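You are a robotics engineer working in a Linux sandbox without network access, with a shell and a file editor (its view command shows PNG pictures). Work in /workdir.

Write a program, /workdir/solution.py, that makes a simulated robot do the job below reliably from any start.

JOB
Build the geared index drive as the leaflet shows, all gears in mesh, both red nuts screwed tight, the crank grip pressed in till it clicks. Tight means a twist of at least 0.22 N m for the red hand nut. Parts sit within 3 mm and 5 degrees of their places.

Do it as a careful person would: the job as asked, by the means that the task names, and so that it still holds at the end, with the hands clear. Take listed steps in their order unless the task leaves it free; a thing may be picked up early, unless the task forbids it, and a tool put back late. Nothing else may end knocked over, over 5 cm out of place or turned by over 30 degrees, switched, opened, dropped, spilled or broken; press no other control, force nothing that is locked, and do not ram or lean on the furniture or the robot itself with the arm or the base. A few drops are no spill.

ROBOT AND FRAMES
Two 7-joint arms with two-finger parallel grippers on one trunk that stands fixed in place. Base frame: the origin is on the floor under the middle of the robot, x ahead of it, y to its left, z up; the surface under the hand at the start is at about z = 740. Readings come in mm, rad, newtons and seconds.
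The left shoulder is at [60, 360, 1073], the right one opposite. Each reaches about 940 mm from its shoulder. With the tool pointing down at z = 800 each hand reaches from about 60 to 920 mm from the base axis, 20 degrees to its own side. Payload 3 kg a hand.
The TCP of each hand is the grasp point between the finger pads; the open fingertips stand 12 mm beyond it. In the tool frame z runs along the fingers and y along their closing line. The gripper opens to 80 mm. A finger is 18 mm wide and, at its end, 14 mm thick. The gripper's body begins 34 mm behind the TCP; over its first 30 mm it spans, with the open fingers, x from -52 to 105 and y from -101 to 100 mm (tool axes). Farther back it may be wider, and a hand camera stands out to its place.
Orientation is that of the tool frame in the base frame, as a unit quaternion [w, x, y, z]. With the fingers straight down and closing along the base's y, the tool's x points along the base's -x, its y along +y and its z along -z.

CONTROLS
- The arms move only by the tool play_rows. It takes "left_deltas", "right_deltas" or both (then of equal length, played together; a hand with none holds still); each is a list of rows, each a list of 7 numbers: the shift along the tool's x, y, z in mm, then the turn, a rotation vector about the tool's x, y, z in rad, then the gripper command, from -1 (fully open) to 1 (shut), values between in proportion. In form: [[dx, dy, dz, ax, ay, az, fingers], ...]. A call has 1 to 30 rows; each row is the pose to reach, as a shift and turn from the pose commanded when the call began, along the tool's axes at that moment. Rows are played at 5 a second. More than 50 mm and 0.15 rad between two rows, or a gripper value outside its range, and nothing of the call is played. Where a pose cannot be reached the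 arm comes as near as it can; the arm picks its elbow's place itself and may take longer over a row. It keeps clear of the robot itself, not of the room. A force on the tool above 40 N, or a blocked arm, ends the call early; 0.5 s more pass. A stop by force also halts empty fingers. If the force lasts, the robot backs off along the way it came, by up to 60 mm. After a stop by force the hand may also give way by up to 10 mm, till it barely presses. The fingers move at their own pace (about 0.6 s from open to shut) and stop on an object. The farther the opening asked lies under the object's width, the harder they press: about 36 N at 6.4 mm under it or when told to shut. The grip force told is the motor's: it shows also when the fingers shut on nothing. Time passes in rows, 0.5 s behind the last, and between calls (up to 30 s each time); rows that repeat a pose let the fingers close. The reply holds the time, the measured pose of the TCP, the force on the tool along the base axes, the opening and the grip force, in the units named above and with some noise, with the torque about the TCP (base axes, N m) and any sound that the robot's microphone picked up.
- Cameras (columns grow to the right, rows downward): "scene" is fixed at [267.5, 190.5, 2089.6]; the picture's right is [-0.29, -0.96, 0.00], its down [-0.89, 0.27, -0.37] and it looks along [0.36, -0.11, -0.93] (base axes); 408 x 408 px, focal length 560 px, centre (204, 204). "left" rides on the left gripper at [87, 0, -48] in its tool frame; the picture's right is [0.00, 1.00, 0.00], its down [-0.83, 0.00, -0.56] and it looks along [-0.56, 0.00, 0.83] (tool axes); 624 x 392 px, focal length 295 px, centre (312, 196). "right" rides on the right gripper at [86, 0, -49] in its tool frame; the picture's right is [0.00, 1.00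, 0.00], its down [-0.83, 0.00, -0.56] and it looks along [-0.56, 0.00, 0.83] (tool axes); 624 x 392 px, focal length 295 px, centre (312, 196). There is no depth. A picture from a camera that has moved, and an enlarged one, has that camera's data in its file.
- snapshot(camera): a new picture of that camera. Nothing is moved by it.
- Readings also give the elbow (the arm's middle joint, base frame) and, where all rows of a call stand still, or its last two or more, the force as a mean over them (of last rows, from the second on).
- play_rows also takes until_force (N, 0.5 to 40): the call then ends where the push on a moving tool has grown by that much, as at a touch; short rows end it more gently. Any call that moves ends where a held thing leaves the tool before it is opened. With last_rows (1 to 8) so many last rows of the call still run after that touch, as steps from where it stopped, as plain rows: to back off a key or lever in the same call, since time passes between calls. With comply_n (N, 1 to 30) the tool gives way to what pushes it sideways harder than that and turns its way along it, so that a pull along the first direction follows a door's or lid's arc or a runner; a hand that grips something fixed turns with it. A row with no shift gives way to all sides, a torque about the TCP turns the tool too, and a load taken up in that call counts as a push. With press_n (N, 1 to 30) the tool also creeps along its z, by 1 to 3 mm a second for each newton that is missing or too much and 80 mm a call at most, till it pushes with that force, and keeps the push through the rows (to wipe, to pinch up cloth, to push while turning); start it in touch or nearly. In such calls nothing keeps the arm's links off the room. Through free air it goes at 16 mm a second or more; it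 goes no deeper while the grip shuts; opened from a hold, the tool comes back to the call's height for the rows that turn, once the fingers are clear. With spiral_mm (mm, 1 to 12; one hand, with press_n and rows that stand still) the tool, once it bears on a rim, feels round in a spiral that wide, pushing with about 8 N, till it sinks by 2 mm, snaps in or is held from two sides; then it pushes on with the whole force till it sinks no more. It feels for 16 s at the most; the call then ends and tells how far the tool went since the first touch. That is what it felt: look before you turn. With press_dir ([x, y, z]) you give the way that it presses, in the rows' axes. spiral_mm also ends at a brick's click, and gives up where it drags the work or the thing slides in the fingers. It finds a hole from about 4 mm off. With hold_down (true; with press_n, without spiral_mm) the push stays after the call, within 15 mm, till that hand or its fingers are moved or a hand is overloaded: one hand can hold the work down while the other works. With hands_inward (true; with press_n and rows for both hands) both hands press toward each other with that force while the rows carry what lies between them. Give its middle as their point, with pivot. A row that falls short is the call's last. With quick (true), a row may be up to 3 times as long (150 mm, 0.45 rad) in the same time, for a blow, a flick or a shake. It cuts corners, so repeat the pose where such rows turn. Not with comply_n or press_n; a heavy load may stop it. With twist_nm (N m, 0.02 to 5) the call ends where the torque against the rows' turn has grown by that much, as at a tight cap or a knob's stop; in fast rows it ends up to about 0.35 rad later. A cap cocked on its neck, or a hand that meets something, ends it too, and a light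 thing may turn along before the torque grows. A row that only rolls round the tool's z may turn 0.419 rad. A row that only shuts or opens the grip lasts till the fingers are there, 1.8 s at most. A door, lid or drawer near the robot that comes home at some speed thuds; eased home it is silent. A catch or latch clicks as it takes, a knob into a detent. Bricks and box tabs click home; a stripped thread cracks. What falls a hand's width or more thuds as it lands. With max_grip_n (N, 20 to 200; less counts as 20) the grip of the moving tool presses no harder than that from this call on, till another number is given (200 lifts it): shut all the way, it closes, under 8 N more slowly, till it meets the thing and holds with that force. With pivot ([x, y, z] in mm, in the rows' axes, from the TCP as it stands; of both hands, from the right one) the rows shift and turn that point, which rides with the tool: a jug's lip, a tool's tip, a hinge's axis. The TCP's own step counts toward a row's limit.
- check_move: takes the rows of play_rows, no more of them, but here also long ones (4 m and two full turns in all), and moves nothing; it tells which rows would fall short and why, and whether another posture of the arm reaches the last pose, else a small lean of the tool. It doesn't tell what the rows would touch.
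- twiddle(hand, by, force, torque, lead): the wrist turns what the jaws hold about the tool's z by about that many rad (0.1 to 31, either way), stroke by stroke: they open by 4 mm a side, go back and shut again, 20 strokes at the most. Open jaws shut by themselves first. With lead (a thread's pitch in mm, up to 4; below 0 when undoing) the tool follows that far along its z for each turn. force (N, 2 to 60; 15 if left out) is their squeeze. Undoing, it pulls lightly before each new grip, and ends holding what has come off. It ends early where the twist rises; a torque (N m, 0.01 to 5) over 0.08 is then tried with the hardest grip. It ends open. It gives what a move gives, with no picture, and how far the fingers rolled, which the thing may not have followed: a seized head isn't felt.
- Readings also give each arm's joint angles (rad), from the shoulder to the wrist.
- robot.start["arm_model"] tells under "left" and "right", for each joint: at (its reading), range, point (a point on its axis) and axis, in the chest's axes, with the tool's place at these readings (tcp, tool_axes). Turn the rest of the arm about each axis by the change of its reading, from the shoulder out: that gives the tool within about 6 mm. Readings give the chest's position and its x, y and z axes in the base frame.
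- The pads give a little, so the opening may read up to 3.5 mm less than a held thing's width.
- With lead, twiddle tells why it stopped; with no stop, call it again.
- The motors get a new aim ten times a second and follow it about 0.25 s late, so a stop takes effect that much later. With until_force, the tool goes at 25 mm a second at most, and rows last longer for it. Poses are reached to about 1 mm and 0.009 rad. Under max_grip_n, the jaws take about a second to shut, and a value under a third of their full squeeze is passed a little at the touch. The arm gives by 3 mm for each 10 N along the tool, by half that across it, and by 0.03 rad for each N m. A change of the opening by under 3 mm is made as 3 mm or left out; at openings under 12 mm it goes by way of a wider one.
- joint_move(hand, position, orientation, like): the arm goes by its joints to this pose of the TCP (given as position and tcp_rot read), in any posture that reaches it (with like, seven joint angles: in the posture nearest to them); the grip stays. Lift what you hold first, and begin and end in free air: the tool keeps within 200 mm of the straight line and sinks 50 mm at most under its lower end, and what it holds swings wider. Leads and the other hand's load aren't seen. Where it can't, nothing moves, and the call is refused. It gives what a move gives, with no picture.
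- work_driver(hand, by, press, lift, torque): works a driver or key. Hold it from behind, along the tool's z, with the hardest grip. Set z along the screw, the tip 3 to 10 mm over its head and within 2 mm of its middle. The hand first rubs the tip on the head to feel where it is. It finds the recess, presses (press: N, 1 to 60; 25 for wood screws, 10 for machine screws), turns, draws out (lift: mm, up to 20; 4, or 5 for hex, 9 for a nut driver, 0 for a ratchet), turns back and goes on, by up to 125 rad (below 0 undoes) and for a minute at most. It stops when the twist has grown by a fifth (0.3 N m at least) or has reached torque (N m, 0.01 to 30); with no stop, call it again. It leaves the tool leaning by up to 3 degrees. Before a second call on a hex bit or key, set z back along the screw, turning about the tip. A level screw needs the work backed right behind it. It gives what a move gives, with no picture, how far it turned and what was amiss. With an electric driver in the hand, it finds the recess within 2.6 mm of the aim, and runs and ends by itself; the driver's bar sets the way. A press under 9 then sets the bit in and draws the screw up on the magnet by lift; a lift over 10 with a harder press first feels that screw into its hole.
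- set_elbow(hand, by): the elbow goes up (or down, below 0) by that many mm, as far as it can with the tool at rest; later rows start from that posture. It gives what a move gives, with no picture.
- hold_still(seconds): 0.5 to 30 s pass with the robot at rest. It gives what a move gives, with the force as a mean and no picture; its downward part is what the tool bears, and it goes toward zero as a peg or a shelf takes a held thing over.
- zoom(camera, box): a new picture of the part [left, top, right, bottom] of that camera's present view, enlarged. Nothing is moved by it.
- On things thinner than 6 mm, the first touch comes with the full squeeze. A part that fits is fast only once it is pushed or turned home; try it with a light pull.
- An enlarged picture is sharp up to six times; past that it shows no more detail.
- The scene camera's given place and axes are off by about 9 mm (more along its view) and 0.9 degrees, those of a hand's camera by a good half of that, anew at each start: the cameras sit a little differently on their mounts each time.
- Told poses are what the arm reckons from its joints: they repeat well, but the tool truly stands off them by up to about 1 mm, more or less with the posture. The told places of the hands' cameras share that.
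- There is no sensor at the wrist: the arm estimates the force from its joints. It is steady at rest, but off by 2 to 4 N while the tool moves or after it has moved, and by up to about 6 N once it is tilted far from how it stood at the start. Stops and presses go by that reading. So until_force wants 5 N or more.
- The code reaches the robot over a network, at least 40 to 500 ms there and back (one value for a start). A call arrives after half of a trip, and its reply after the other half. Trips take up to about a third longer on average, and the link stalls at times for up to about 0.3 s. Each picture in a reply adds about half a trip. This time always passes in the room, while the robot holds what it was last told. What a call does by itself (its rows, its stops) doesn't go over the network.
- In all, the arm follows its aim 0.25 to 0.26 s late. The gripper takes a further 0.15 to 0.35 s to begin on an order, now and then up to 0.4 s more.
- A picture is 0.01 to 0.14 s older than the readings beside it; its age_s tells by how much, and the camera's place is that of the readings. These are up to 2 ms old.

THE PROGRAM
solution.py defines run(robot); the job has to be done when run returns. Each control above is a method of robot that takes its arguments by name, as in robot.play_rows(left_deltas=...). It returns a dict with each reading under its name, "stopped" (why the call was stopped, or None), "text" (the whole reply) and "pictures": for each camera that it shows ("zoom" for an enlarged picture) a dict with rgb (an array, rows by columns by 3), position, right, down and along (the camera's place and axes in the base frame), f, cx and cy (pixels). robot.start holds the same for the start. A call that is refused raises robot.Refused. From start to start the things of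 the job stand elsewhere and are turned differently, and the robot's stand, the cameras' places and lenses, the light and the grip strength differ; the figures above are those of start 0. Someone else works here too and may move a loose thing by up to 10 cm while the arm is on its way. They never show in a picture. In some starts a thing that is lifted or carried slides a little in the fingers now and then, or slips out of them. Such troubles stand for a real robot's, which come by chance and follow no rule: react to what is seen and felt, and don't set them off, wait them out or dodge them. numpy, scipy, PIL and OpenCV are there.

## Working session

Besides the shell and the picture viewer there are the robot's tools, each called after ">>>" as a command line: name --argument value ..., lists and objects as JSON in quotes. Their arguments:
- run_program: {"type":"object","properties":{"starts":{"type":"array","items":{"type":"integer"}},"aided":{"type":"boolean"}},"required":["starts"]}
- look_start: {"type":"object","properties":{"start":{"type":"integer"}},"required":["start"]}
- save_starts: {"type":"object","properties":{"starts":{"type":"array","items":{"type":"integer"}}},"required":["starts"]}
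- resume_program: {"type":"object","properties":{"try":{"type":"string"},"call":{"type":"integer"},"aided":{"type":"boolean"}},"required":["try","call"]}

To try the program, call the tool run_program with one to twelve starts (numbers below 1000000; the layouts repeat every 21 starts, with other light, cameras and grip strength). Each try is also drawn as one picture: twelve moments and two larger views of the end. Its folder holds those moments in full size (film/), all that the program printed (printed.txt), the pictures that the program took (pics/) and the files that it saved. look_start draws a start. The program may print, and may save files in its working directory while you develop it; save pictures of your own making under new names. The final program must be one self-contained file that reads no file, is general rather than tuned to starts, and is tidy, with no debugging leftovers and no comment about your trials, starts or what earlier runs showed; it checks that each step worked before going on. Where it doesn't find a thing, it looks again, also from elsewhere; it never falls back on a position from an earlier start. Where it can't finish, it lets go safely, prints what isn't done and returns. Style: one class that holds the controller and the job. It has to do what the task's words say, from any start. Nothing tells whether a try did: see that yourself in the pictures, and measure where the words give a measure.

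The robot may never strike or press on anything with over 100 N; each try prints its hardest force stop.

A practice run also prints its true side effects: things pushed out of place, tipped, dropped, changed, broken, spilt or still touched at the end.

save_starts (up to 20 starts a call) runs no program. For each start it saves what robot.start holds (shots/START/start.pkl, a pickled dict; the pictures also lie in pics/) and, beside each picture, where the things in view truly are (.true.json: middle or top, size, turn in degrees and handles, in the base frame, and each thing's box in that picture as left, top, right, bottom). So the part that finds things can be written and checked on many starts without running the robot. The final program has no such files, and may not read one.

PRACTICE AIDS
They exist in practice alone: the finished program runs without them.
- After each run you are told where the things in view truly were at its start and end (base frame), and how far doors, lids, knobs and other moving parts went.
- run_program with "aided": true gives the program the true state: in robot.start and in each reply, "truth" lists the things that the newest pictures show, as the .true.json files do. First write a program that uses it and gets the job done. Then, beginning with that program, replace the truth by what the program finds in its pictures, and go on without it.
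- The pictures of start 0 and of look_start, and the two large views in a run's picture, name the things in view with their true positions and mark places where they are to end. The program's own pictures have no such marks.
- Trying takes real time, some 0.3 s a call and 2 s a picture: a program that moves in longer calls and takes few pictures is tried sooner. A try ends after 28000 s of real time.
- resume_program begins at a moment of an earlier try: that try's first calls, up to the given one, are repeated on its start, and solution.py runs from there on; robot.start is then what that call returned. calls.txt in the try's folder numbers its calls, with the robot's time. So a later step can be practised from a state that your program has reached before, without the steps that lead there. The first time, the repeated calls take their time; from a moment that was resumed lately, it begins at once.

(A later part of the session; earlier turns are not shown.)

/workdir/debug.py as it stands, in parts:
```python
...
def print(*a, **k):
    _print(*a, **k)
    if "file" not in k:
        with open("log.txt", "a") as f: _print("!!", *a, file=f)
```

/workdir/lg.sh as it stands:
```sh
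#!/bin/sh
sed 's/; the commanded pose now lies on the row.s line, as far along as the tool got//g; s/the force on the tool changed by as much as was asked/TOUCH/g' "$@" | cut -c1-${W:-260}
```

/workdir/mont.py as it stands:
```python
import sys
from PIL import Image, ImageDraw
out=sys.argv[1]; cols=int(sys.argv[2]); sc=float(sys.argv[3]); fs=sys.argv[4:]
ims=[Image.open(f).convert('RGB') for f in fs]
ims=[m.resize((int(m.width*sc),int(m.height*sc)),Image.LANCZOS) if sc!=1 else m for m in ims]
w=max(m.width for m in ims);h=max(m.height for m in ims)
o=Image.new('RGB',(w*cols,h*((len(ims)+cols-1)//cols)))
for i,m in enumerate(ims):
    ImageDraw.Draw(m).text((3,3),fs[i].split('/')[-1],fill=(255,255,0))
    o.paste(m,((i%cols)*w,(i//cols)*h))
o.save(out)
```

>>> run_program --starts '[22,24,26,27]' --aided true

```text
start 22: the program ran to its end; ended at 1010 s after 506 calls; force stops 0; side effects: none; picture: runs/019_start22/film.png
truly, at the start (base frame, mm): short white spacer middle [564.0, 281.0, 753.0], turned -95.0 degrees; short white spacer middle [569.0, 341.0, 753.0], turned -95.0 degrees; tall blue spacer middle [574.0, 401.0, 759.0], turned -95.0 degrees; middle gear middle [680.0, -161.0, 752.0], turned -79.0 degrees; crank gear middle [823.0, 317.0, 760.0], turned -86.0 degrees; walnut pinion middle [575.0, -316.0, 746.0], turned -94.0 degrees; marked index gear middle [811.0, -330.0, 752.0], turned -109.0 degrees; beech pillar middle [628.0, 276.0, 771.0], turned -95.0 degrees; beech pillar middle [633.0, 336.0, 771.0], turned -95.0 degrees; cherry bridge middle [865.0, 87.0, 746.0], turned -91.0 degrees; crank arm middle [761.0, 431.0, 746.0], turned -73.0 degrees; red hand nut middle [819.0, -124.0, 749.0], turned -72.0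 degrees; red hand nut middle [801.0, -212.0, 749.0], turned -72.0 degrees; crank grip middle [638.0, 395.0, 771.0], turned -95.0 degrees; peg board middle [601.0, 341.0, 751.0], turned -95.0 degrees; drive base middle [730.0, 70.0, 785.0], turned -90.0 degrees
truly, at the end (base frame, mm): middle gear middle [749.0, 115.0, 778.0], turned 89.0 degrees; crank gear middle [687.0, 151.0, 786.0], turned -75.0 degrees; walnut pinion middle [749.0, 115.0, 784.0], turned -90.0 degrees; marked index gear middle [749.0, 31.0, 791.0], turned -85.0 degrees; beech pillar middle [750.0, -47.0, 780.0], turned -139.0 degrees; beech pillar middle [749.0, 183.0, 780.0], turned -111.0 degrees; cherry bridge middle [854.0, 134.0, 746.0], turned -89.0 degrees; crank arm middle [575.0, 90.0, 746.0], turned -30.0 degrees; red hand nut middle [578.0, 11.0, 749.0], turned -83.0 degrees; red hand nut middle [801.0, -212.0, 749.0], turned -72.0 degrees; crank grip middle [639.0, 396.0, 771.0], turned -95.0 degrees; peg board middle [601.0, 342.0, 751.0], turned -95.0 degrees; drive base middle [730.0, 70.0, 785.0], turned -90.0 degrees
Trouble: the white spacer slipped out of the fingers
Trouble: the bridge slipped out of the fingers
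Trouble: the bridge can't be taken where it lies
Trouble: the bridge can't be taken where it lies
Trouble: the bridge can't be taken where it lies
Trouble: the bridge can't be taken where it lies
Trouble: the bridge can't be taken where it lies
Trouble: the bridge can't be taken where it lies
Trouble: the bridge can't be taken where it lies
Trouble: the bridge can't be taken where it lies
Trouble: the bridge can't be taken where it lies
Not done: bridge, nut, nut, crank arm, crank grip

start 24: the program ran to its end; ended at 1413 s after 583 calls; force stops 0; side effects: none; picture: runs/019_start24/film.png
truly, at the start (base frame, mm): short white spacer middle [594.0, 294.0, 753.0], turned -83.0 degrees; short white spacer middle [587.0, 354.0, 753.0], turned -83.0 degrees; tall blue spacer middle [580.0, 413.0, 759.0], turned -83.0 degrees; middle gear middle [685.0, -179.0, 752.0], turned -91.0 degrees; crank gear middle [795.0, 288.0, 760.0], turned -106.0 degrees; walnut pinion middle [684.0, -321.0, 746.0], turned -97.0 degrees; marked index gear middle [847.0, -304.0, 752.0], turned -79.0 degrees; beech pillar middle [659.0, 302.0, 771.0], turned -83.0 degrees; beech pillar middle [652.0, 361.0, 771.0], turned -83.0 degrees; cherry bridge middle [877.0, 83.0, 746.0], turned -82.0 degrees; crank arm middle [832.0, 421.0, 746.0], turned -104.0 degrees; red hand nut middle [864.0, -96.0, 749.0], turned -93.0 degrees; red hand nut middle [781.0, -158.0, 749.0], turned -91.0 degrees; crank grip middle [644.0, 421.0, 771.0], turned -83.0 degrees; peg board middle [619.0, 360.0, 751.0], turned -83.0 degrees; drive base middle [730.0, 70.0, 785.0], turned -90.0 degrees
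truly, at the end (base frame, mm): middle gear middle [749.0, 115.0, 778.0], turned 90.0 degrees; crank gear middle [687.0, 151.0, 786.0], turned -75.0 degrees; walnut pinion middle [749.0, 115.0, 784.0], turned -90.0 degrees; marked index gear middle [749.0, 31.0, 791.0], turned -24.0 degrees; beech pillar middle [749.0, 182.0, 780.0], turned -98.0 degrees; beech pillar middle [749.0, -49.0, 780.0], turned -139.0 degrees; cherry bridge middle [749.0, 67.0, 809.0], turned -90.0 degrees; crank arm middle [683.0, 164.0, 800.0], turned 105.0 degrees; red hand nut middle [749.0, 182.0, 824.0], turned 67.0 degrees; red hand nut middle [749.0, -48.0, 824.0], turned -57.0 degrees; crank grip middle [679.0, 181.0, 817.0], turned -94.0 degrees; peg board middle [619.0, 359.0, 751.0], turned -83.0 degrees; drive base middle [729.0, 70.0, 785.0], turned -90.0 degrees
Trouble: the middle gear isn't where it was seen
The drive is built.

start 26: the program ran to its end; ended at 1249 s after 561 calls; force stops 0; side effects: none; picture: runs/019_start26/film.png
truly, at the start (base frame, mm): short white spacer middle [606.0, 324.0, 753.0], turned -101.0 degrees; short white spacer middle [617.0, 383.0, 753.0], turned -101.0 degrees; tall blue spacer middle [628.0, 442.0, 759.0], turned -101.0 degrees; middle gear middle [618.0, -171.0, 752.0], turned -53.0 degrees; crank gear middle [799.0, 283.0, 760.0], turned -101.0 degrees; walnut pinion middle [713.0, -351.0, 746.0], turned -43.0 degrees; marked index gear middle [845.0, -309.0, 752.0], turned -85.0 degrees; beech pillar middle [670.0, 312.0, 771.0], turned -101.0 degrees; beech pillar middle [681.0, 371.0, 771.0], turned -101.0 degrees; cherry bridge middle [868.0, 36.0, 746.0], turned -90.0 degrees; crank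 arm middle [771.0, 413.0, 746.0], turned -78.0 degrees; red hand nut middle [725.0, -175.0, 749.0], turned -74.0 degrees; red hand nut middle [865.0, -134.0, 749.0], turned -60.0 degrees; crank grip middle [692.0, 430.0, 771.0], turned -101.0 degrees; peg board middle [650.0, 379.0, 751.0], turned -101.0 degrees; drive base middle [730.0, 70.0, 785.0], turned -90.0 degrees
truly, at the end (base frame, mm): middle gear middle [750.0, 114.0, 778.0], turned -90.0 degrees; crank gear middle [687.0, 150.0, 786.0], turned -164.0 degrees; walnut pinion middle [750.0, 114.0, 784.0], turned 0.0 degrees; marked index gear middle [750.0, 30.0, 791.0], turned -84.0 degrees; beech pillar middle [750.0, 181.0, 780.0], turned -100.0 degrees; beech pillar middle [749.0, -49.0, 780.0], turned 168.0 degrees; cherry bridge middle [750.0, 66.0, 809.0], turned -90.0 degrees; crank arm middle [683.0, 163.0, 800.0], turned 106.0 degrees; red hand nut middle [750.0, -49.0, 824.0], turned -58.0 degrees; red hand nut middle [750.0, 181.0, 824.0], turned -61.0 degrees; crank grip middle [679.0, 179.0, 817.0], turned -111.0 degrees; peg board middle [650.0, 379.0, 751.0], turned -101.0 degrees; drive base middle [730.0, 69.0, 785.0], turned -90.0 degrees
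Trouble: the crank arm slipped out of the fingers
The drive is built.

start 27: the program ran to its end; ended at 821 s after 498 calls; force stops 0; side effects: none; picture: runs/019_start27/film.png
truly, at the start (base frame, mm): short white spacer middle [667.0, 274.0, 753.0], turned -79.0 degrees; short white spacer middle [655.0, 333.0, 753.0], turned -79.0 degrees; tall blue spacer middle [644.0, 392.0, 759.0], turned -79.0 degrees; middle gear middle [673.0, -153.0, 752.0], turned -99.0 degrees; crank gear middle [820.0, 312.0, 760.0], turned -88.0 degrees; walnut pinion middle [668.0, -305.0, 746.0], turned -69.0 degrees; marked index gear middle [818.0, -328.0, 752.0], turned -111.0 degrees; beech pillar middle [731.0, 287.0, 771.0], turned -79.0 degrees; beech pillar middle [719.0, 346.0, 771.0], turned -79.0 degrees; cherry bridge middle [896.0, 157.0, 746.0], turned -85.0 degrees; crank arm middle [826.0, 405.0, 746.0], turned -116.0 degrees; red hand nut middle [810.0, -194.0, 749.0], turned -122.0 degrees; red hand nut middle [888.0, -95.0, 749.0], turned -68.0 degrees; crank grip middle [707.0, 404.0, 771.0], turned -79.0 degrees; peg board middle [687.0, 342.0, 751.0], turned -79.0 degrees; drive base middle [730.0, 70.0, 785.0], turned -90.0 degrees
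truly, at the end (base frame, mm): middle gear middle [750.0, 115.0, 778.0], turned 0.0 degrees; crank gear middle [688.0, 151.0, 786.0], turned -75.0 degrees; walnut pinion middle [750.0, 115.0, 784.0], turned 0.0 degrees; marked index gear middle [750.0, 31.0, 791.0], turned -84.0 degrees; beech pillar middle [749.0, -48.0, 780.0], turned -156.0 degrees; beech pillar middle [751.0, 182.0, 780.0], turned -82.0 degrees; cherry bridge middle [751.0, 68.0, 809.0], turned -90.0 degrees; crank arm middle [575.0, 10.0, 746.0], turned 150.0 degrees; red hand nut middle [810.0, -194.0, 749.0], turned -122.0 degrees; red hand nut middle [574.0, 90.0, 749.0], turned -121.0 degrees; crank grip middle [707.0, 405.0, 771.0], turned -79.0 degrees; drive base middle [730.0, 70.0, 785.0], turned -90.0 degrees; peg board middle [687.0, 342.0, 751.0], turned -79.0 degrees
Trouble: the bridge slipped out of the fingers
Trouble: the right hand didn't get there (None)
Trouble: the right hand didn't get there (None)
Trouble: the right hand didn't get there (None)
Trouble: the right hand didn't get there (None)
Trouble: the right hand didn't get there (None)
Trouble: the right hand didn't get there (None)
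Trouble: the right hand didn't get there (None)
Trouble: the right hand didn't get there (None)
Trouble: the right hand didn't get there (None)
Trouble: the right hand didn't get there (None)
Trouble: the right hand didn't get there (None)
Trouble: the right hand didn't get there (None)
Trouble: the right hand didn't get there (None)
Not done: nut, nut, crank arm, crank grip
```

```bash
cd /workdir; grep -v "  close\|CHECKPOINT tr\| spot \|calibration view" runs/019_start22/log.txt | grep -n -A22 -B14 "bridge slipped" | W=230 ./lg.sh
```

```text
115-[377 656s] o045 relocate crank arm 0.94 <761.3 430.9 740.0 yaw -73.0 lean 0.0>
116-[382 662s]  gripped 31.00 40.10 [-0.6, 1.3, -1.7]
117-[383 664s]  rest <574.9 90.4 740.3 yaw -30.0 lean 0.0>
118-[386 670s] o046 hold crank arm 0.71 <575.2 90.7 763.6 yaw -29.7 lean 0.3> moved [-0.13  0.51 -1.04] [ 0.02 -0.03 -0.2 ] width 31.00
119-[390 676s]  slide left <868.9 127.2 767.0 yaw -1.4 lean 156.0> to <834.6 287.3 740.4 yaw -71.4 lean 0.0>
120-[394 686s] o047 relocate bridge 0.85 <864.3 87.2 740.3 yaw -91.4 lean 0.0>
121-   <396 play_rows> stopped in row 7 (left hand): TOUCH []
122-[397 696s]  slid <827.6 325.8 766.7 yaw 18.6 lean 155.4> [3.6, -2.3, 11.7]
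123-[400 699s] o048 relocate bridge 0.12 <841.3 274.2 740.3 yaw -71.8 lean 0.0>
124-[410 719s]  direct bridge 11.41 left 0 <842.1 266.3 758.6 yaw 104.0 lean 178.1>
125-[414 758s] o050 relocate bridge 0.94 <842.6 266.0 740.5 yaw -76.0 lean 1.9>
126-[419 764s]  gripped 26.90 40.10 [-0.2, -0.8, 0.3]
127-   <421 play_rows> stopped in row 14 (left hand): the held thing left the tool; the commanded pose is now the measured one []
128-[421 770s]  
129:!! Trouble: the bridge slipped out of the fingers
130-[431 788s]  
131-!! Trouble: the bridge can't be taken where it lies
132-[455 850s]  
133-!! Trouble: the bridge can't be taken where it lies
134-[455 850s]  
135-!! Trouble: the bridge can't be taken where it lies
136-[455 850s]  
137-!! Trouble: the bridge can't be taken where it lies
138-[480 914s]  
139-!! Trouble: the bridge can't be taken where it lies
140-[480 914s]  
141-!! Trouble: the bridge can't be taken where it lies
142-[480 914s]  
143-!! Trouble: the bridge can't be taken where it lies
144-[505 978s]  
145-!! Trouble: the bridge can't be taken where it lies
146-[505 978s]  
147-!! Trouble: the bridge can't be taken where it lies
148-!! Not done: bridge, nut, nut, crank arm, crank grip
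```

```bash
cd /workdir && grep -v "  close\|CHECKPOINT tr\| spot \|calibration view" runs/019_start27/log.txt | grep -n -A42 -B8 "bridge slipped" | W=230 ./lg.sh; tail -30 runs/019_start27/trace.txt | cut -c1-250
```

```text
111-[380 625s]  gripped 26.70 32.70 [-0.5, -1.5, 2.8]
112-[381 626s]  rest <575.1 -110.4 739.8 yaw -45.2 lean 0.0>
113-[385 635s] o047 hold bridge 0.92 <575.0 -110.0 763.0 yaw -45.6 lean 0.4> moved [-0.26  0.52  0.53] [-0.11 -0.12  0.02] width 26.70
114-[389 641s]  direct bridge 3.18 left 0 <575.0 -110.5 754.3 yaw 134.9 lean 180.0>
115-[392 644s] o048 relocate bridge 0.86 <575.4 -110.7 740.4 yaw -45.0 lean 0.0>
116-[397 650s]  gripped 27.30 33.30 [-3.4, -1.5, 0.4]
117-   <399 play_rows> stopped in row 6 (left hand): the held thing left the tool; the commanded pose is now the measured one []
118-[399 654s]  
119:!! Trouble: the bridge slipped out of the fingers
120-[410 676s]  ferry bridge 23.96 23.96 left 22 <595.1 -83.5 761.5 yaw 129.3 lean 157.7>
121-[414 715s] o050 relocate bridge 0.96 <595.0 -84.0 740.5 yaw -50.7 lean 1.1>
122-[419 722s]  gripped 26.70 32.60 [-1.2, -0.3, 1.9]
123-[420 723s]  rest <575.1 -110.4 739.8 yaw -45.2 lean 0.0>
124-[423 726s] o051 hold bridge 0.84 <576.2 -110.5 762.5 yaw -45.2 lean 0.2> moved [-0.48  0.17  0.5 ] [ 0.08  0.04 -0.06] width 26.70
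125-   <425 play_rows> stopped in row 6 (left hand): TOUCH []
126-[427 732s]  direct bridge 3.18 left 0 <574.6 -110.7 754.3 yaw 134.8 lean 180.0>
127-[430 735s] o052 relocate bridge 0.86 <575.0 -111.0 740.4 yaw -45.0 lean 0.0>
128-[435 741s]  gripped 27.30 33.30 [-1.3, -1.8, 0.6]
129-[441 748s] o053 base 0.87 0.76 <729.7 69.4 758.5 yaw -90.3 lean 0.0>
130-[445 752s] o054 hold bridge 0.75 <748.8 65.7 850.8 yaw -90.7 lean 0.5> moved [-0.45 -0.36  0.41] [0.22 0.33 0.18] width 27.30
131-[449 758s]  lined up [ 0.92  0.27 29.2 ] [-0.17 -0.17  0.05] short 0
132-[451 763s]  lowered [ 0.92 -0.03 -0.3 ] [-1.2, -0.6, 0.0] [0.25, -0.28, -0.13]
133-[455 767s] o055 fitted bridge 0.85 <750.3 66.9 803.1 yaw -90.2 lean 0.0> local <2.4 20.6 44.6 yaw 0.1 lean 0.0>
134-[455 767s]  CHECKPOINT ck10 real 1188s
135-[455 767s]  ferry nut 26.11 26.11 right -38 <887.9 -94.3 759.1 yaw -6.3 lean 142.0>
136-[460 780s] o056 relocate nut 0.93 <887.9 -95.4 739.1 yaw 51.4 lean 0.0>
137-[465 786s]  gripped 30.20 33.00 [1.9, -2.7, 1.7]
138-[466 788s]  rest <574.7 89.4 740.5 yaw -0.3 lean 0.0>
139-[470 796s] o057 hold nut 0.74 <575.2 89.9 761.9 yaw -0.3 lean 0.6> moved [-0.27  0.38  0.21] [ 0.36 -0.12  0.42] width 30.20
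140-[474 801s]  direct nut 1.26 left 0 <574.8 89.7 756.5 yaw 179.8 lean 180.0>
141-   <475 play_rows> None ['right hand out of reach, approached as far as the arm can: row 1 (row 1: the arm would meet the other arm; short by 8.0 mm and 0.0 rad)']
142-[475 802s]  
143-!! Trouble: the right hand didn't get there (None)
144-   <476 play_rows> None ['right hand out of reach, approached as far as the arm can: row 1 (row 1: the arm would meet the other arm; short by 7.0 mm and 0.0 rad)']
145-[476 803s]  direct nut 1.26 left 0 <574.8 89.7 756.5 yaw 179.8 lean 180.0>
146-   <477 play_rows> None ['right hand out of reach, approached as far as the arm can: row 1 (row 1: the arm would meet the other arm; short by 10.0 mm and 0.0 rad)']
147-[477 804s]  
148-!! Trouble: the right hand didn't get there (None)
149-   <478 play_rows> None ['right hand out of reach, approached as far as the arm can: row 1 (row 1: the arm would meet the other arm; short by 7.0 mm and 0.0 rad)']
150-   <479 play_rows> None ['right hand out of reach, approached as far as the arm can: row 1 (row 1: the arm would meet the other arm; short by 10.0 mm and 0.0 rad)']
151-[479 805s]  
152-!! Trouble: the right hand didn't get there (None)
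153-   <480 play_rows> None ['right hand out of reach, approached as far as the arm can: row 1 (row 1: the arm would meet the other arm; short by 7.0 mm and 0.0 rad)']
154-[480 806s]  direct nut 1.26 left 0 <574.8 89.7 756.5 yaw 179.8 lean 180.0>
155-   <481 play_rows> None ['right hand out of reach, approached as far as the arm can: row 1 (row 1: the arm would meet the other arm; short by 10.0 mm and 0.0 rad)']
156-[481 807s]  
157-!! Trouble: the right hand didn't get there (None)
158-   <482 play_rows> None ['right hand out of reach, approached as far as the arm can: row 1 (row 1: the arm would meet the other arm; short by 7.0 mm and 0.0 rad)']
159-[482 808s]  direct nut 1.26 left 0 <574.8 89.7 756.5 yaw 179.8 lean 180.0>
160-   <483 play_rows> None ['right hand out of reach, approached as far as the arm can: row 1 (row 1: the arm would meet the other arm; short by 10.0 mm and 0.0 rad)']
161-[483 809s]  
468 play_rows right 794.4 [574.3, 90.4, 781.7] F [-0.4, -3.3, 1.2] M [0.19, 0.19, 0.07] w 30.2 33.1 q [0.735, 0.976, 0.18, 1.354, -0.833, 1.23, -0.777] (1, [-8.98, -0.85, 12.18, -0.0, 0.0, 0.0, 1.0]) {} 
469 hold_still right 795.6 [574.2, 90.1, 781.4] F [0.0, -3.6, 1.1] M [0.18, 0.19, 0.06] w 30.2 33.1 q [0.735, 0.976, 0.182, 1.354, -0.833, 1.23, -0.778]  {'seconds': 0.6} 
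471 play_rows right 796.7 [574.4, 90.3, 769.5] F [1.2, -2.0, 2.0] M [0.11, 0.22, 0.05] w 30.2 32.9 q [0.738, 1.005, 0.178, 1.332, -0.833, 1.23, -0.78] (2, [-7.52, -0.36, 8.84, -0.01, 0.0, -0.01, 1.0]) {} 
472 play_rows right 798.5 [574.4, 90.9, 758.5] F [1.5, -0.6, 1.7] M [0.0, 0.26, 0.01] w 30.2 32.7 q [0.74, 1.031, 0.175, 1.314, -0.834, 1.223, -0.775] (6, [-6.91, -0.18, 8.18, -0.0, 0.0, 0.0, 1.0]) {'until_force': 7} 
473 play_rows right 799.7 [574.3, 91.5, 759.3] F [1.6, -2.2, 2.0] M [0.21, 0.28, 0.1] w 40.3 0.0 q [0.745, 1.033, 0.173, 1.307, -0.833, 1.234, -0.773] (1, [0.0, 0.0, 0.0, 0.0, 0.0, 0.0, -0.01]) {} 
474 play_rows right 801.1 [574.1, 91.3, 793.5] F [0.2, -1.6, -0.4] M [-0.07, 0.03, 0.0] w 40.3 0.1 q [0.738, 0.963, 0.182, 1.346, -0.82, 1.26, -0.792] (4, [21.76, 0.19, -27.42, 0.0, 0.0, 0.0, -0.01]) {} 
475 play_rows right 802.0 [574.1, 91.2, 808.1] F [1.9, -2.2, -0.1] M [0.05, 0.14, 0.08] w 40.3 0.1 q [0.737, 0.934, 0.185, 1.36, -0.815, 1.272, -0.801] (21, [407.6, 261.84, 83.18, -0.69, -0.41, 2.0, -0.01]) {} 
476 play_rows right 802.8 [574.1, 91.2, 809.4] F [1.6, -2.1, -1.1] M [-0.08, 0.19, 0.01] w 40.3 0.0 q [0.737, 0.932, 0.185, 1.36, -0.813, 1.274, -0.803] (11, [51.2, 0.51, -64.56, 0.0, 0.0, 0.0, -0.01]) {} 
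477 play_rows right 803.7 [574.0, 91.1, 809.3] F [1.6, -2.1, -1.2] M [-0.08, 0.18, 0.01] w 40.3 0.0 q [0.737, 0.932, 0.185, 1.36, -0.815, 1.274, -0.803] (21, [397.65, 261.7, 95.58, -0.69, -0.41, 2.0, -0.01]) {} 
478 play_rows right 804.4 [574.0, 91.1, 809.3] F [1.6, -2.1, -1.1] M [-0.07, 0.17, -0.02] w 40.3 0.0 q [0.737, 0.932, 0.185, 1.36, -0.815, 1.274, -0.803] (11, [50.47, 0.43, -63.61, 0.0, 0.0, 0.0, -0.01]) {} 
479 play_rows right 805.2 [574.0, 91.1, 809.3] F [1.6, -2.1, -1.1] M [-0.07, 0.2, 0.0] w 40.3 0.1 q [0.737, 0.932, 0.185, 1.36, -0.815, 1.274, -0.803] (21, [397.68, 261.57, 95.47, -0.69, -0.41, 2.0, -0.01]) {} 
480 play_rows right 806.0 [574.0, 91.1, 809.3] F [1.6, -2.2, -1.1] M [-0.06, 0.18, 0.0] w 40.3 0.1 q [0.737, 0.932, 0.185, 1.36, -0.815, 1.274, -0.803] (11, [50.47, 0.43, -63.61, 0.0, 0.0, 0.0, -0.01]) {} 
481 play_rows right 806.9 [574.0, 91.1, 809.3] F [1.4, -2.2, -1.2] M [-0.05, 0.16, 0.0] w 40.3 0.1 q [0.737, 0.932, 0.185, 1.36, -0.815, 1.274, -0.803] (21, [397.68, 261.57, 95.47, -0.69, -0.41, 2.0, -0.01]) {} 
482 play_rows right 807.7 [574.0, 91.1, 809.3] F [1.6, -2.2, -1.2] M [-0.07, 0.18, 0.02] w 40.3 0.0 q [0.737, 0.932, 0.185, 1.36, -0.815, 1.274, -0.803] (11, [50.47, 0.43, -63.61, 0.0, 0.0, 0.0, -0.01]) {} 
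483 play_rows right 808.6 [574.0, 91.1, 809.3] F [1.5, -2.1, -1.1] M [-0.07, 0.18, 0.0] w 40.3 0.2 q [0.737, 0.932, 0.185, 1.36, -0.815, 1.274, -0.803] (21, [397.68, 261.57, 95.47, -0.69, -0.41, 2.0, -0.01]) {} 
484 play_rows right 809.4 [574.0, 91.1, 809.3] F [1.5, -2.2, -1.2] M [-0.05, 0.17, 0.01] w 40.3 0.0 q [0.737, 0.932, 0.185, 1.36, -0.815, 1.274, -0.803] (11, [50.47, 0.43, -63.61, 0.0, 0.0, 0.0, -0.01]) {} 
485 play_rows right 810.2 [574.0, 91.1, 809.3] F [1.6, -2.1, -1.3] M [-0.08, 0.17, -0.01] w 40.3 0.2 q [0.737, 0.932, 0.185, 1.36, -0.815, 1.274, -0.803] (21, [397.68, 261.57, 95.47, -0.69, -0.41, 2.0, -0.01]) {} 
486 play_rows right 811.0 [574.0, 91.1, 809.3] F [1.4, -2.1, -1.2] M [-0.07, 0.16, 0.02] w 40.3 0.1 q [0.737, 0.932, 0.185, 1.36, -0.815, 1.274, -0.803] (11, [50.47, 0.43, -63.61, 0.0, 0.0, 0.0, -0.01]) {} 
487 play_rows right 811.8 [574.0, 91.1, 809.3] F [1.5, -2.2, -1.1] M [-0.07, 0.19, 0.02] w 40.3 0.0 q [0.737, 0.932, 0.185, 1.36, -0.815, 1.274, -0.803] (21, [397.68, 261.57, 95.47, -0.69, -0.41, 2.0, -0.01]) {} 
488 play_rows right 812.6 [574.0, 91.1, 809.3] F [1.6, -2.2, -1.2] M [-0.07, 0.18, 0.02] w 40.3 0.0 q [0.737, 0.932, 0.185, 1.36, -0.815, 1.274, -0.803] (11, [50.47, 0.43, -63.61, 0.0, 0.0, 0.0, -0.01]) {} 
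489 play_rows right 813.5 [574.0, 91.1, 809.3] F [1.5, -2.2, -1.2] M [-0.06, 0.18, 0.02] w 40.3 0.0 q [0.737, 0.932, 0.185, 1.36, -0.815, 1.274, -0.803] (21, [397.68, 261.57, 95.47, -0.69, -0.41, 2.0, -0.01]) {} 
490 play_rows right 814.3 [574.0, 91.1, 809.3] F [1.6, -2.1, -1.2] M [-0.07, 0.18, 0.02] w 40.3 0.0 q [0.737, 0.932, 0.185, 1.36, -0.815, 1.274, -0.803] (11, [50.47, 0.43, -63.61, 0.0, 0.0, 0.0, -0.01]) {} 
491 play_rows right 815.1 [574.0, 91.1, 809.3] F [1.6, -2.1, -1.2] M [-0.05, 0.2, 0.01] w 40.3 0.2 q [0.737, 0.932, 0.185, 1.36, -0.815, 1.274, -0.803] (21, [397.68, 261.57, 95.47, -0.69, -0.41, 2.0, -0.01]) {} 
492 play_rows right 815.9 [574.0, 91.1, 809.3] F [1.6, -2.1, -1.3] M [-0.08, 0.18, 0.01] w 40.3 0.0 q [0.737, 0.932, 0.185, 1.36, -0.815, 1.274, -0.803] (11, [50.47, 0.43, -63.61, 0.0, 0.0, 0.0, -0.01]) {} 
493 play_rows right 816.8 [574.0, 91.1, 809.3] F [1.7, -2.0, -1.3] M [-0.1, 0.17, 0.03] w 40.3 0.0 q [0.737, 0.932, 0.185, 1.36, -0.815, 1.274, -0.803] (21, [397.68, 261.57, 95.47, -0.69, -0.41, 2.0, -0.01]) {} 
494 play_rows right 817.6 [574.1, 91.1, 809.3] F [1.6, -2.1, -1.2] M [-0.08, 0.18, 0.02] w 40.3 0.1 q [0.737, 0.932, 0.185, 1.36, -0.815, 1.274, -0.803] (21, [397.68, 261.57, 95.47, -0.69, -0.41, 2.0, -0.01]) {} 
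495 play_rows right 818.4 [574.0, 91.1, 809.3] F [1.7, -2.2, -1.2] M [-0.05, 0.19, 0.01] w 40.3 0.1 q [0.737, 0.932, 0.185, 1.36, -0.815, 1.274, -0.803] (11, [50.47, 0.43, -63.61, 0.0, 0.0, 0.0, -0.01]) {} 
496 play_rows right 819.2 [574.0, 91.1, 809.3] F [1.5, -2.1, -1.3] M [-0.08, 0.18, 0.04] w 40.3 0.1 q [0.737, 0.932, 0.185, 1.36, -0.815, 1.274, -0.803] (21, [397.68, 261.57, 95.47, -0.69, -0.41, 2.0, -0.01]) {} 
497 play_rows right 820.0 [574.0, 91.1, 809.3] F [1.6, -2.1, -1.2] M [-0.06, 0.18, 0.0] w 40.3 0.1 q [0.737, 0.932, 0.185, 1.36, -0.815, 1.274, -0.803] (11, [50.47, 0.43, -63.61, 0.0, 0.0, 0.0, -0.01]) {} 
498 play_rows right 820.8 [574.0, 91.1, 809.3] F [1.6, -2.0, -1.1] M [-0.07, 0.18, 0.01] w 40.3 0.0 q [0.737, 0.932, 0.185, 1.36, -0.815, 1.274, -0.803] (21, [397.68, 261.57, 95.47, -0.69, -0.41, 2.0, -0.01]) {} 
```

```bash
cd /workdir && grep -n " left " runs/019_start27/trace.txt | tail -4 | cut -c1-250; sed -n '/^45[5-9]\|^46[0-8]/p' runs/019_start27/trace.txt | cut -c1-200; ls runs/019_start27/film | tail -3; python3 - <<'EOF'
import pickle,numpy as np
s=pickle.load(open('shots/0/start.pkl','rb'))
np.set_printoptions(suppress=True,precision=3)
for h in ('left','right'):
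    m=s['arm_model'][h]
    for k,v in m.items(): print(h,k,np.array(v).round(3).tolist())
EOF
```

```text
362:451 play_rows left 763.1 [750.2, 66.7, 818.5] F [-1.2, -0.6, 0.0] M [0.25, -0.28, -0.13] w 27.3 33.0 q [0.271, 0.956, 0.185, 1.272, -0.187, 0.922, -1.08] (10, [0.1, -0.17, 23.4, 0.0, 0.0, 0.0, 1.0]) {'until_force': 9} 
363:452 play_rows left 764.2 [750.1, 66.8, 818.6] F [-1.0, -0.4, 0.2] M [0.22, -0.29, -0.12] w 37.1 0.0 q [0.271, 0.956, 0.185, 1.272, -0.187, 0.922, -1.08] (1, [0.0, 0.0, 0.0, 0.0, 0.0, 0.0, 0.07]) {} 
364:453 play_rows left 765.6 [750.0, 66.6, 853.1] F [-1.3, -1.6, 1.1] M [0.32, -0.32, -0.04] w 37.1 0.0 q [0.265, 0.897, 0.192, 1.285, -0.182, 0.969, -1.082] (4, [-0.15, 0.25, -35.0, 0.0, 0.0, 0.0, 0.07]) {} 
366:456 play_rows left 771.2 [530.1, 360.0, 984.4] F [-2.3, -1.2, -0.2] M [0.35, -0.36, -0.03] w 37.1 0.1 q [0.073, -0.11, -0.073, 2.438, -0.014, 0.817, 0.009] (17, [292.61, -219.54, -133.0, 0.0, 0.01, -1.57, 0.07]) {} 
456 play_rows left 771.2 [530.1, 360.0, 984.4] F [-2.3, -1.2, -0.2] M [0.35, -0.36, -0.03] w 37.1 0.1 q [0.073, -0.11, -0.073, 2.438, -0.014, 0.817, 0.009] (17, [292.61, -219.54, -133.0, 0.0, 0.01, -1
457 play_rows right 777.1 [828.1, -138.5, 837.2] F [0.9, -3.1, -0.1] M [0.11, -0.05, 0.13] w 47.0 0.0 q [0.208, 0.986, 0.19, 1.251, -0.913, 0.763, -1.602] (22, [-299.28, 221.27, 146.46, 0.69, 0.22, -2
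458 play_rows right 779.0 [887.9, -93.9, 798.3] F [2.3, -4.0, 0.6] M [0.32, 0.24, 0.36] w 47.0 0.1 q [0.188, 1.304, 0.25, 0.874, -0.99, 0.499, -2.075] (6, [-0.29, -70.61, 44.89, 0.29, 0.11, -0.42, -0.
459 hold_still right 780.2 [888.0, -94.1, 798.8] F [2.3, -3.8, 0.9] M [0.38, 0.24, 0.32] w 47.0 0.1 q [0.188, 1.302, 0.248, 0.874, -0.99, 0.499, -2.075]  {'seconds': 0.6} 
461 play_rows right 781.2 [886.3, -96.5, 789.6] F [2.6, -3.0, 1.3] M [0.21, 0.4, 0.12] w 47.0 0.1 q [0.204, 1.318, 0.225, 0.862, -0.993, 0.515, -2.019] (1, [-6.85, 1.27, 6.01, -0.02, -0.0, 0.03, -0.18
462 play_rows right 782.8 [886.1, -94.4, 768.9] F [1.1, -2.4, 1.2] M [0.16, 0.28, 0.18] w 47.0 0.1 q [0.216, 1.386, 0.222, 0.787, -0.984, 0.513, -2.032] (5, [-13.49, -1.26, 16.72, 0.0, 0.0, -0.0, -0.1
463 play_rows right 783.8 [886.4, -95.5, 760.2] F [1.6, -2.5, 1.2] M [0.13, 0.2, 0.16] w 47.0 0.0 q [0.22, 1.417, 0.222, 0.75, -0.977, 0.515, -2.042] (2, [-4.63, 0.76, 6.25, -0.0, 0.0, 0.0, -0.18]) {'
464 play_rows right 784.8 [886.5, -95.6, 757.9] F [2.1, -3.0, 1.8] M [0.12, 0.25, 0.18] w 47.0 0.0 q [0.222, 1.424, 0.222, 0.744, -0.977, 0.513, -2.044] (2, [-1.28, 0.0, 1.64, -0.0, 0.0, 0.0, -0.18]) 
465 play_rows right 786.4 [886.5, -95.5, 758.1] F [1.9, -2.7, 1.7] M [0.09, 0.2, 0.17] w 30.2 33.0 q [0.222, 1.424, 0.222, 0.744, -0.977, 0.513, -2.044] (1, [0.0, 0.0, 0.0, 0.0, 0.0, 0.0, 1.0]) {} 
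466 play_rows right 787.8 [886.8, -95.5, 780.9] F [0.9, -2.2, -0.2] M [0.06, 0.05, 0.06] w 30.2 32.7 q [0.211, 1.351, 0.225, 0.82, -0.977, 0.524, -2.04] (4, [13.59, -0.02, -17.3, -0.0, 0.0, 0.0, 1.0])
467 play_rows right 793.7 [572.8, 90.4, 796.6] F [1.0, -2.1, 1.0] M [0.21, 0.24, 0.04] w 30.2 33.6 q [0.731, 0.944, 0.187, 1.372, -0.827, 1.244, -0.785] (22, [-256.07, -136.58, -220.42, -0.55, 0.0, 0.
468 play_rows right 794.4 [574.3, 90.4, 781.7] F [-0.4, -3.3, 1.2] M [0.19, 0.19, 0.07] w 30.2 33.1 q [0.735, 0.976, 0.18, 1.354, -0.833, 1.23, -0.777] (1, [-8.98, -0.85, 12.18, -0.0, 0.0, 0.0, 1.0]) 
09_520s.png
10_648s.png
11_821s.png
left at [0.218, 0.063, 0.105, 1.943, -0.007, 1.136, 0.326]
left range [[-2.862, 2.862], [-1.728, 1.728], [-2.862, 2.862], [0.105, 3.037], [-2.862, 2.862], [-0.576, 3.124], [-3.648, 2.077]]
left point [[60.0, 360.0, 0.0], [60.0, 360.0, 0.0], [79.3, 355.7, 315.4], [157.4, 329.5, 310.2], [520.4, 207.3, 223.3], [520.4, 207.3, 223.3], [603.7, 179.1, 116.3]]
left axis [[0.0, 0.0, -1.0], [0.216, 0.976, 0.0], [-0.061, 0.014, -0.998], [0.318, 0.948, -0.007], [-0.859, 0.291, 0.421], [0.32, 0.947, -0.0], [0.0, 0.0, 1.0]]Traceback (most recent call last):
  File "<stdin>", line 6, in <module>
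numpy._core._exceptions._UFuncOutputCastingError: Cannot cast ufunc 'multiply' output from dtype('float64') to dtype('bool') with casting rule 'same_kind'
```

View /workdir/runs/019_start27/film.png

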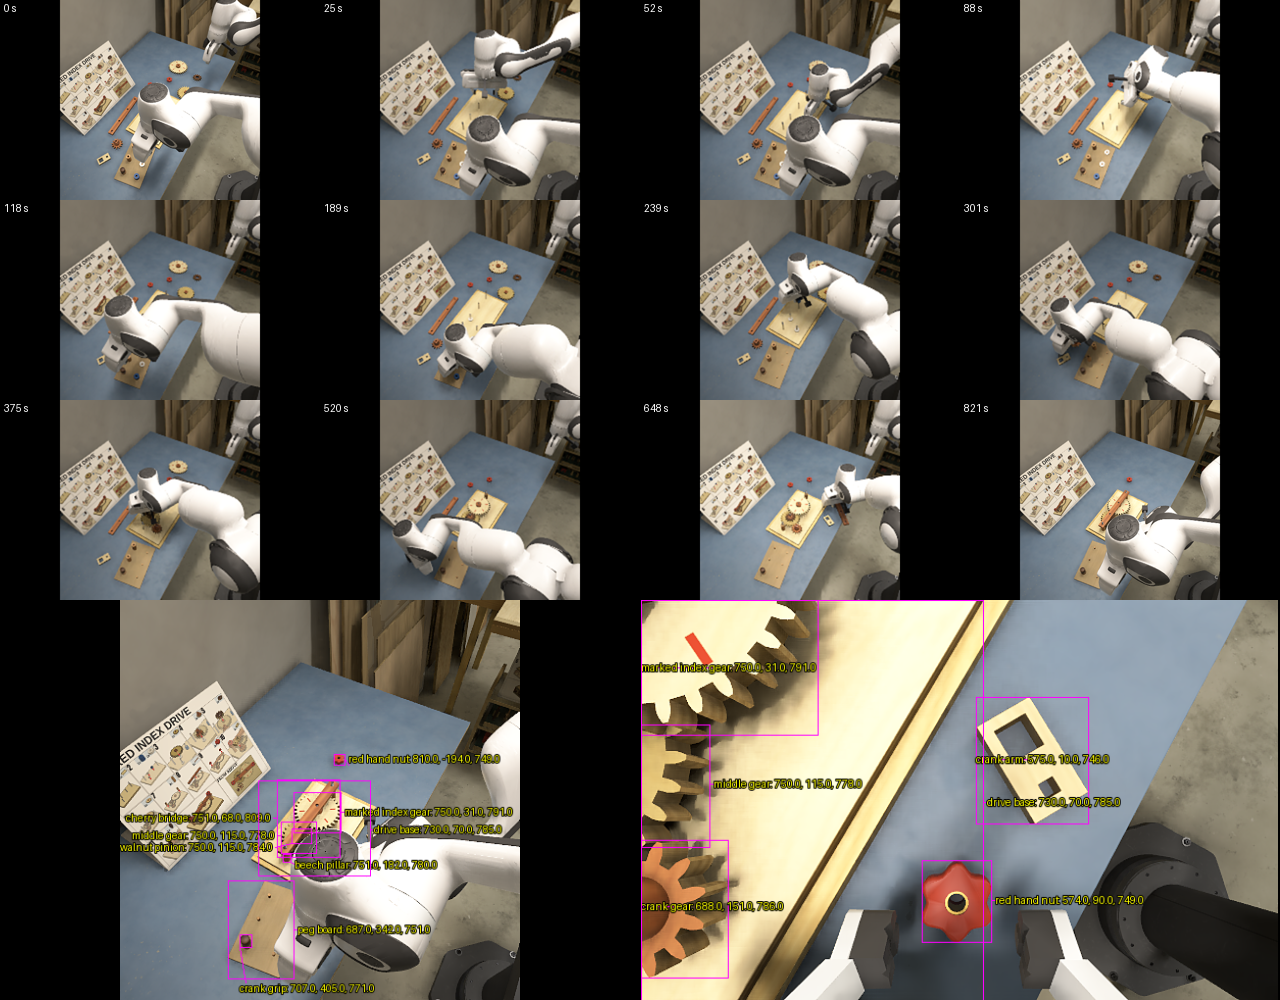

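```bash
cd /workdir && ls runs/019_start27/pics | head -30; python3 mont.py /tmp/m.png 3 0.7 start0/pics/000_scene.png $(ls runs/019_start27/pics/*left.png | sed -n '8,12p')
```

```text
000_left.json
000_left.png
000_right.json
000_right.png
000_scene.json
000_scene.png
005_left.json
005_left.png
010_right.json
010_right.png
014_right.json
014_right.png
018_right.json
018_right.png
023_right.json
023_right.png
027_right.json
027_right.png
030_right.json
030_right.png
039_right.json
039_right.png
043_right.json
043_right.png
046_right.json
046_right.png
051_left.json
051_left.png
055_left.json
055_left.png
```

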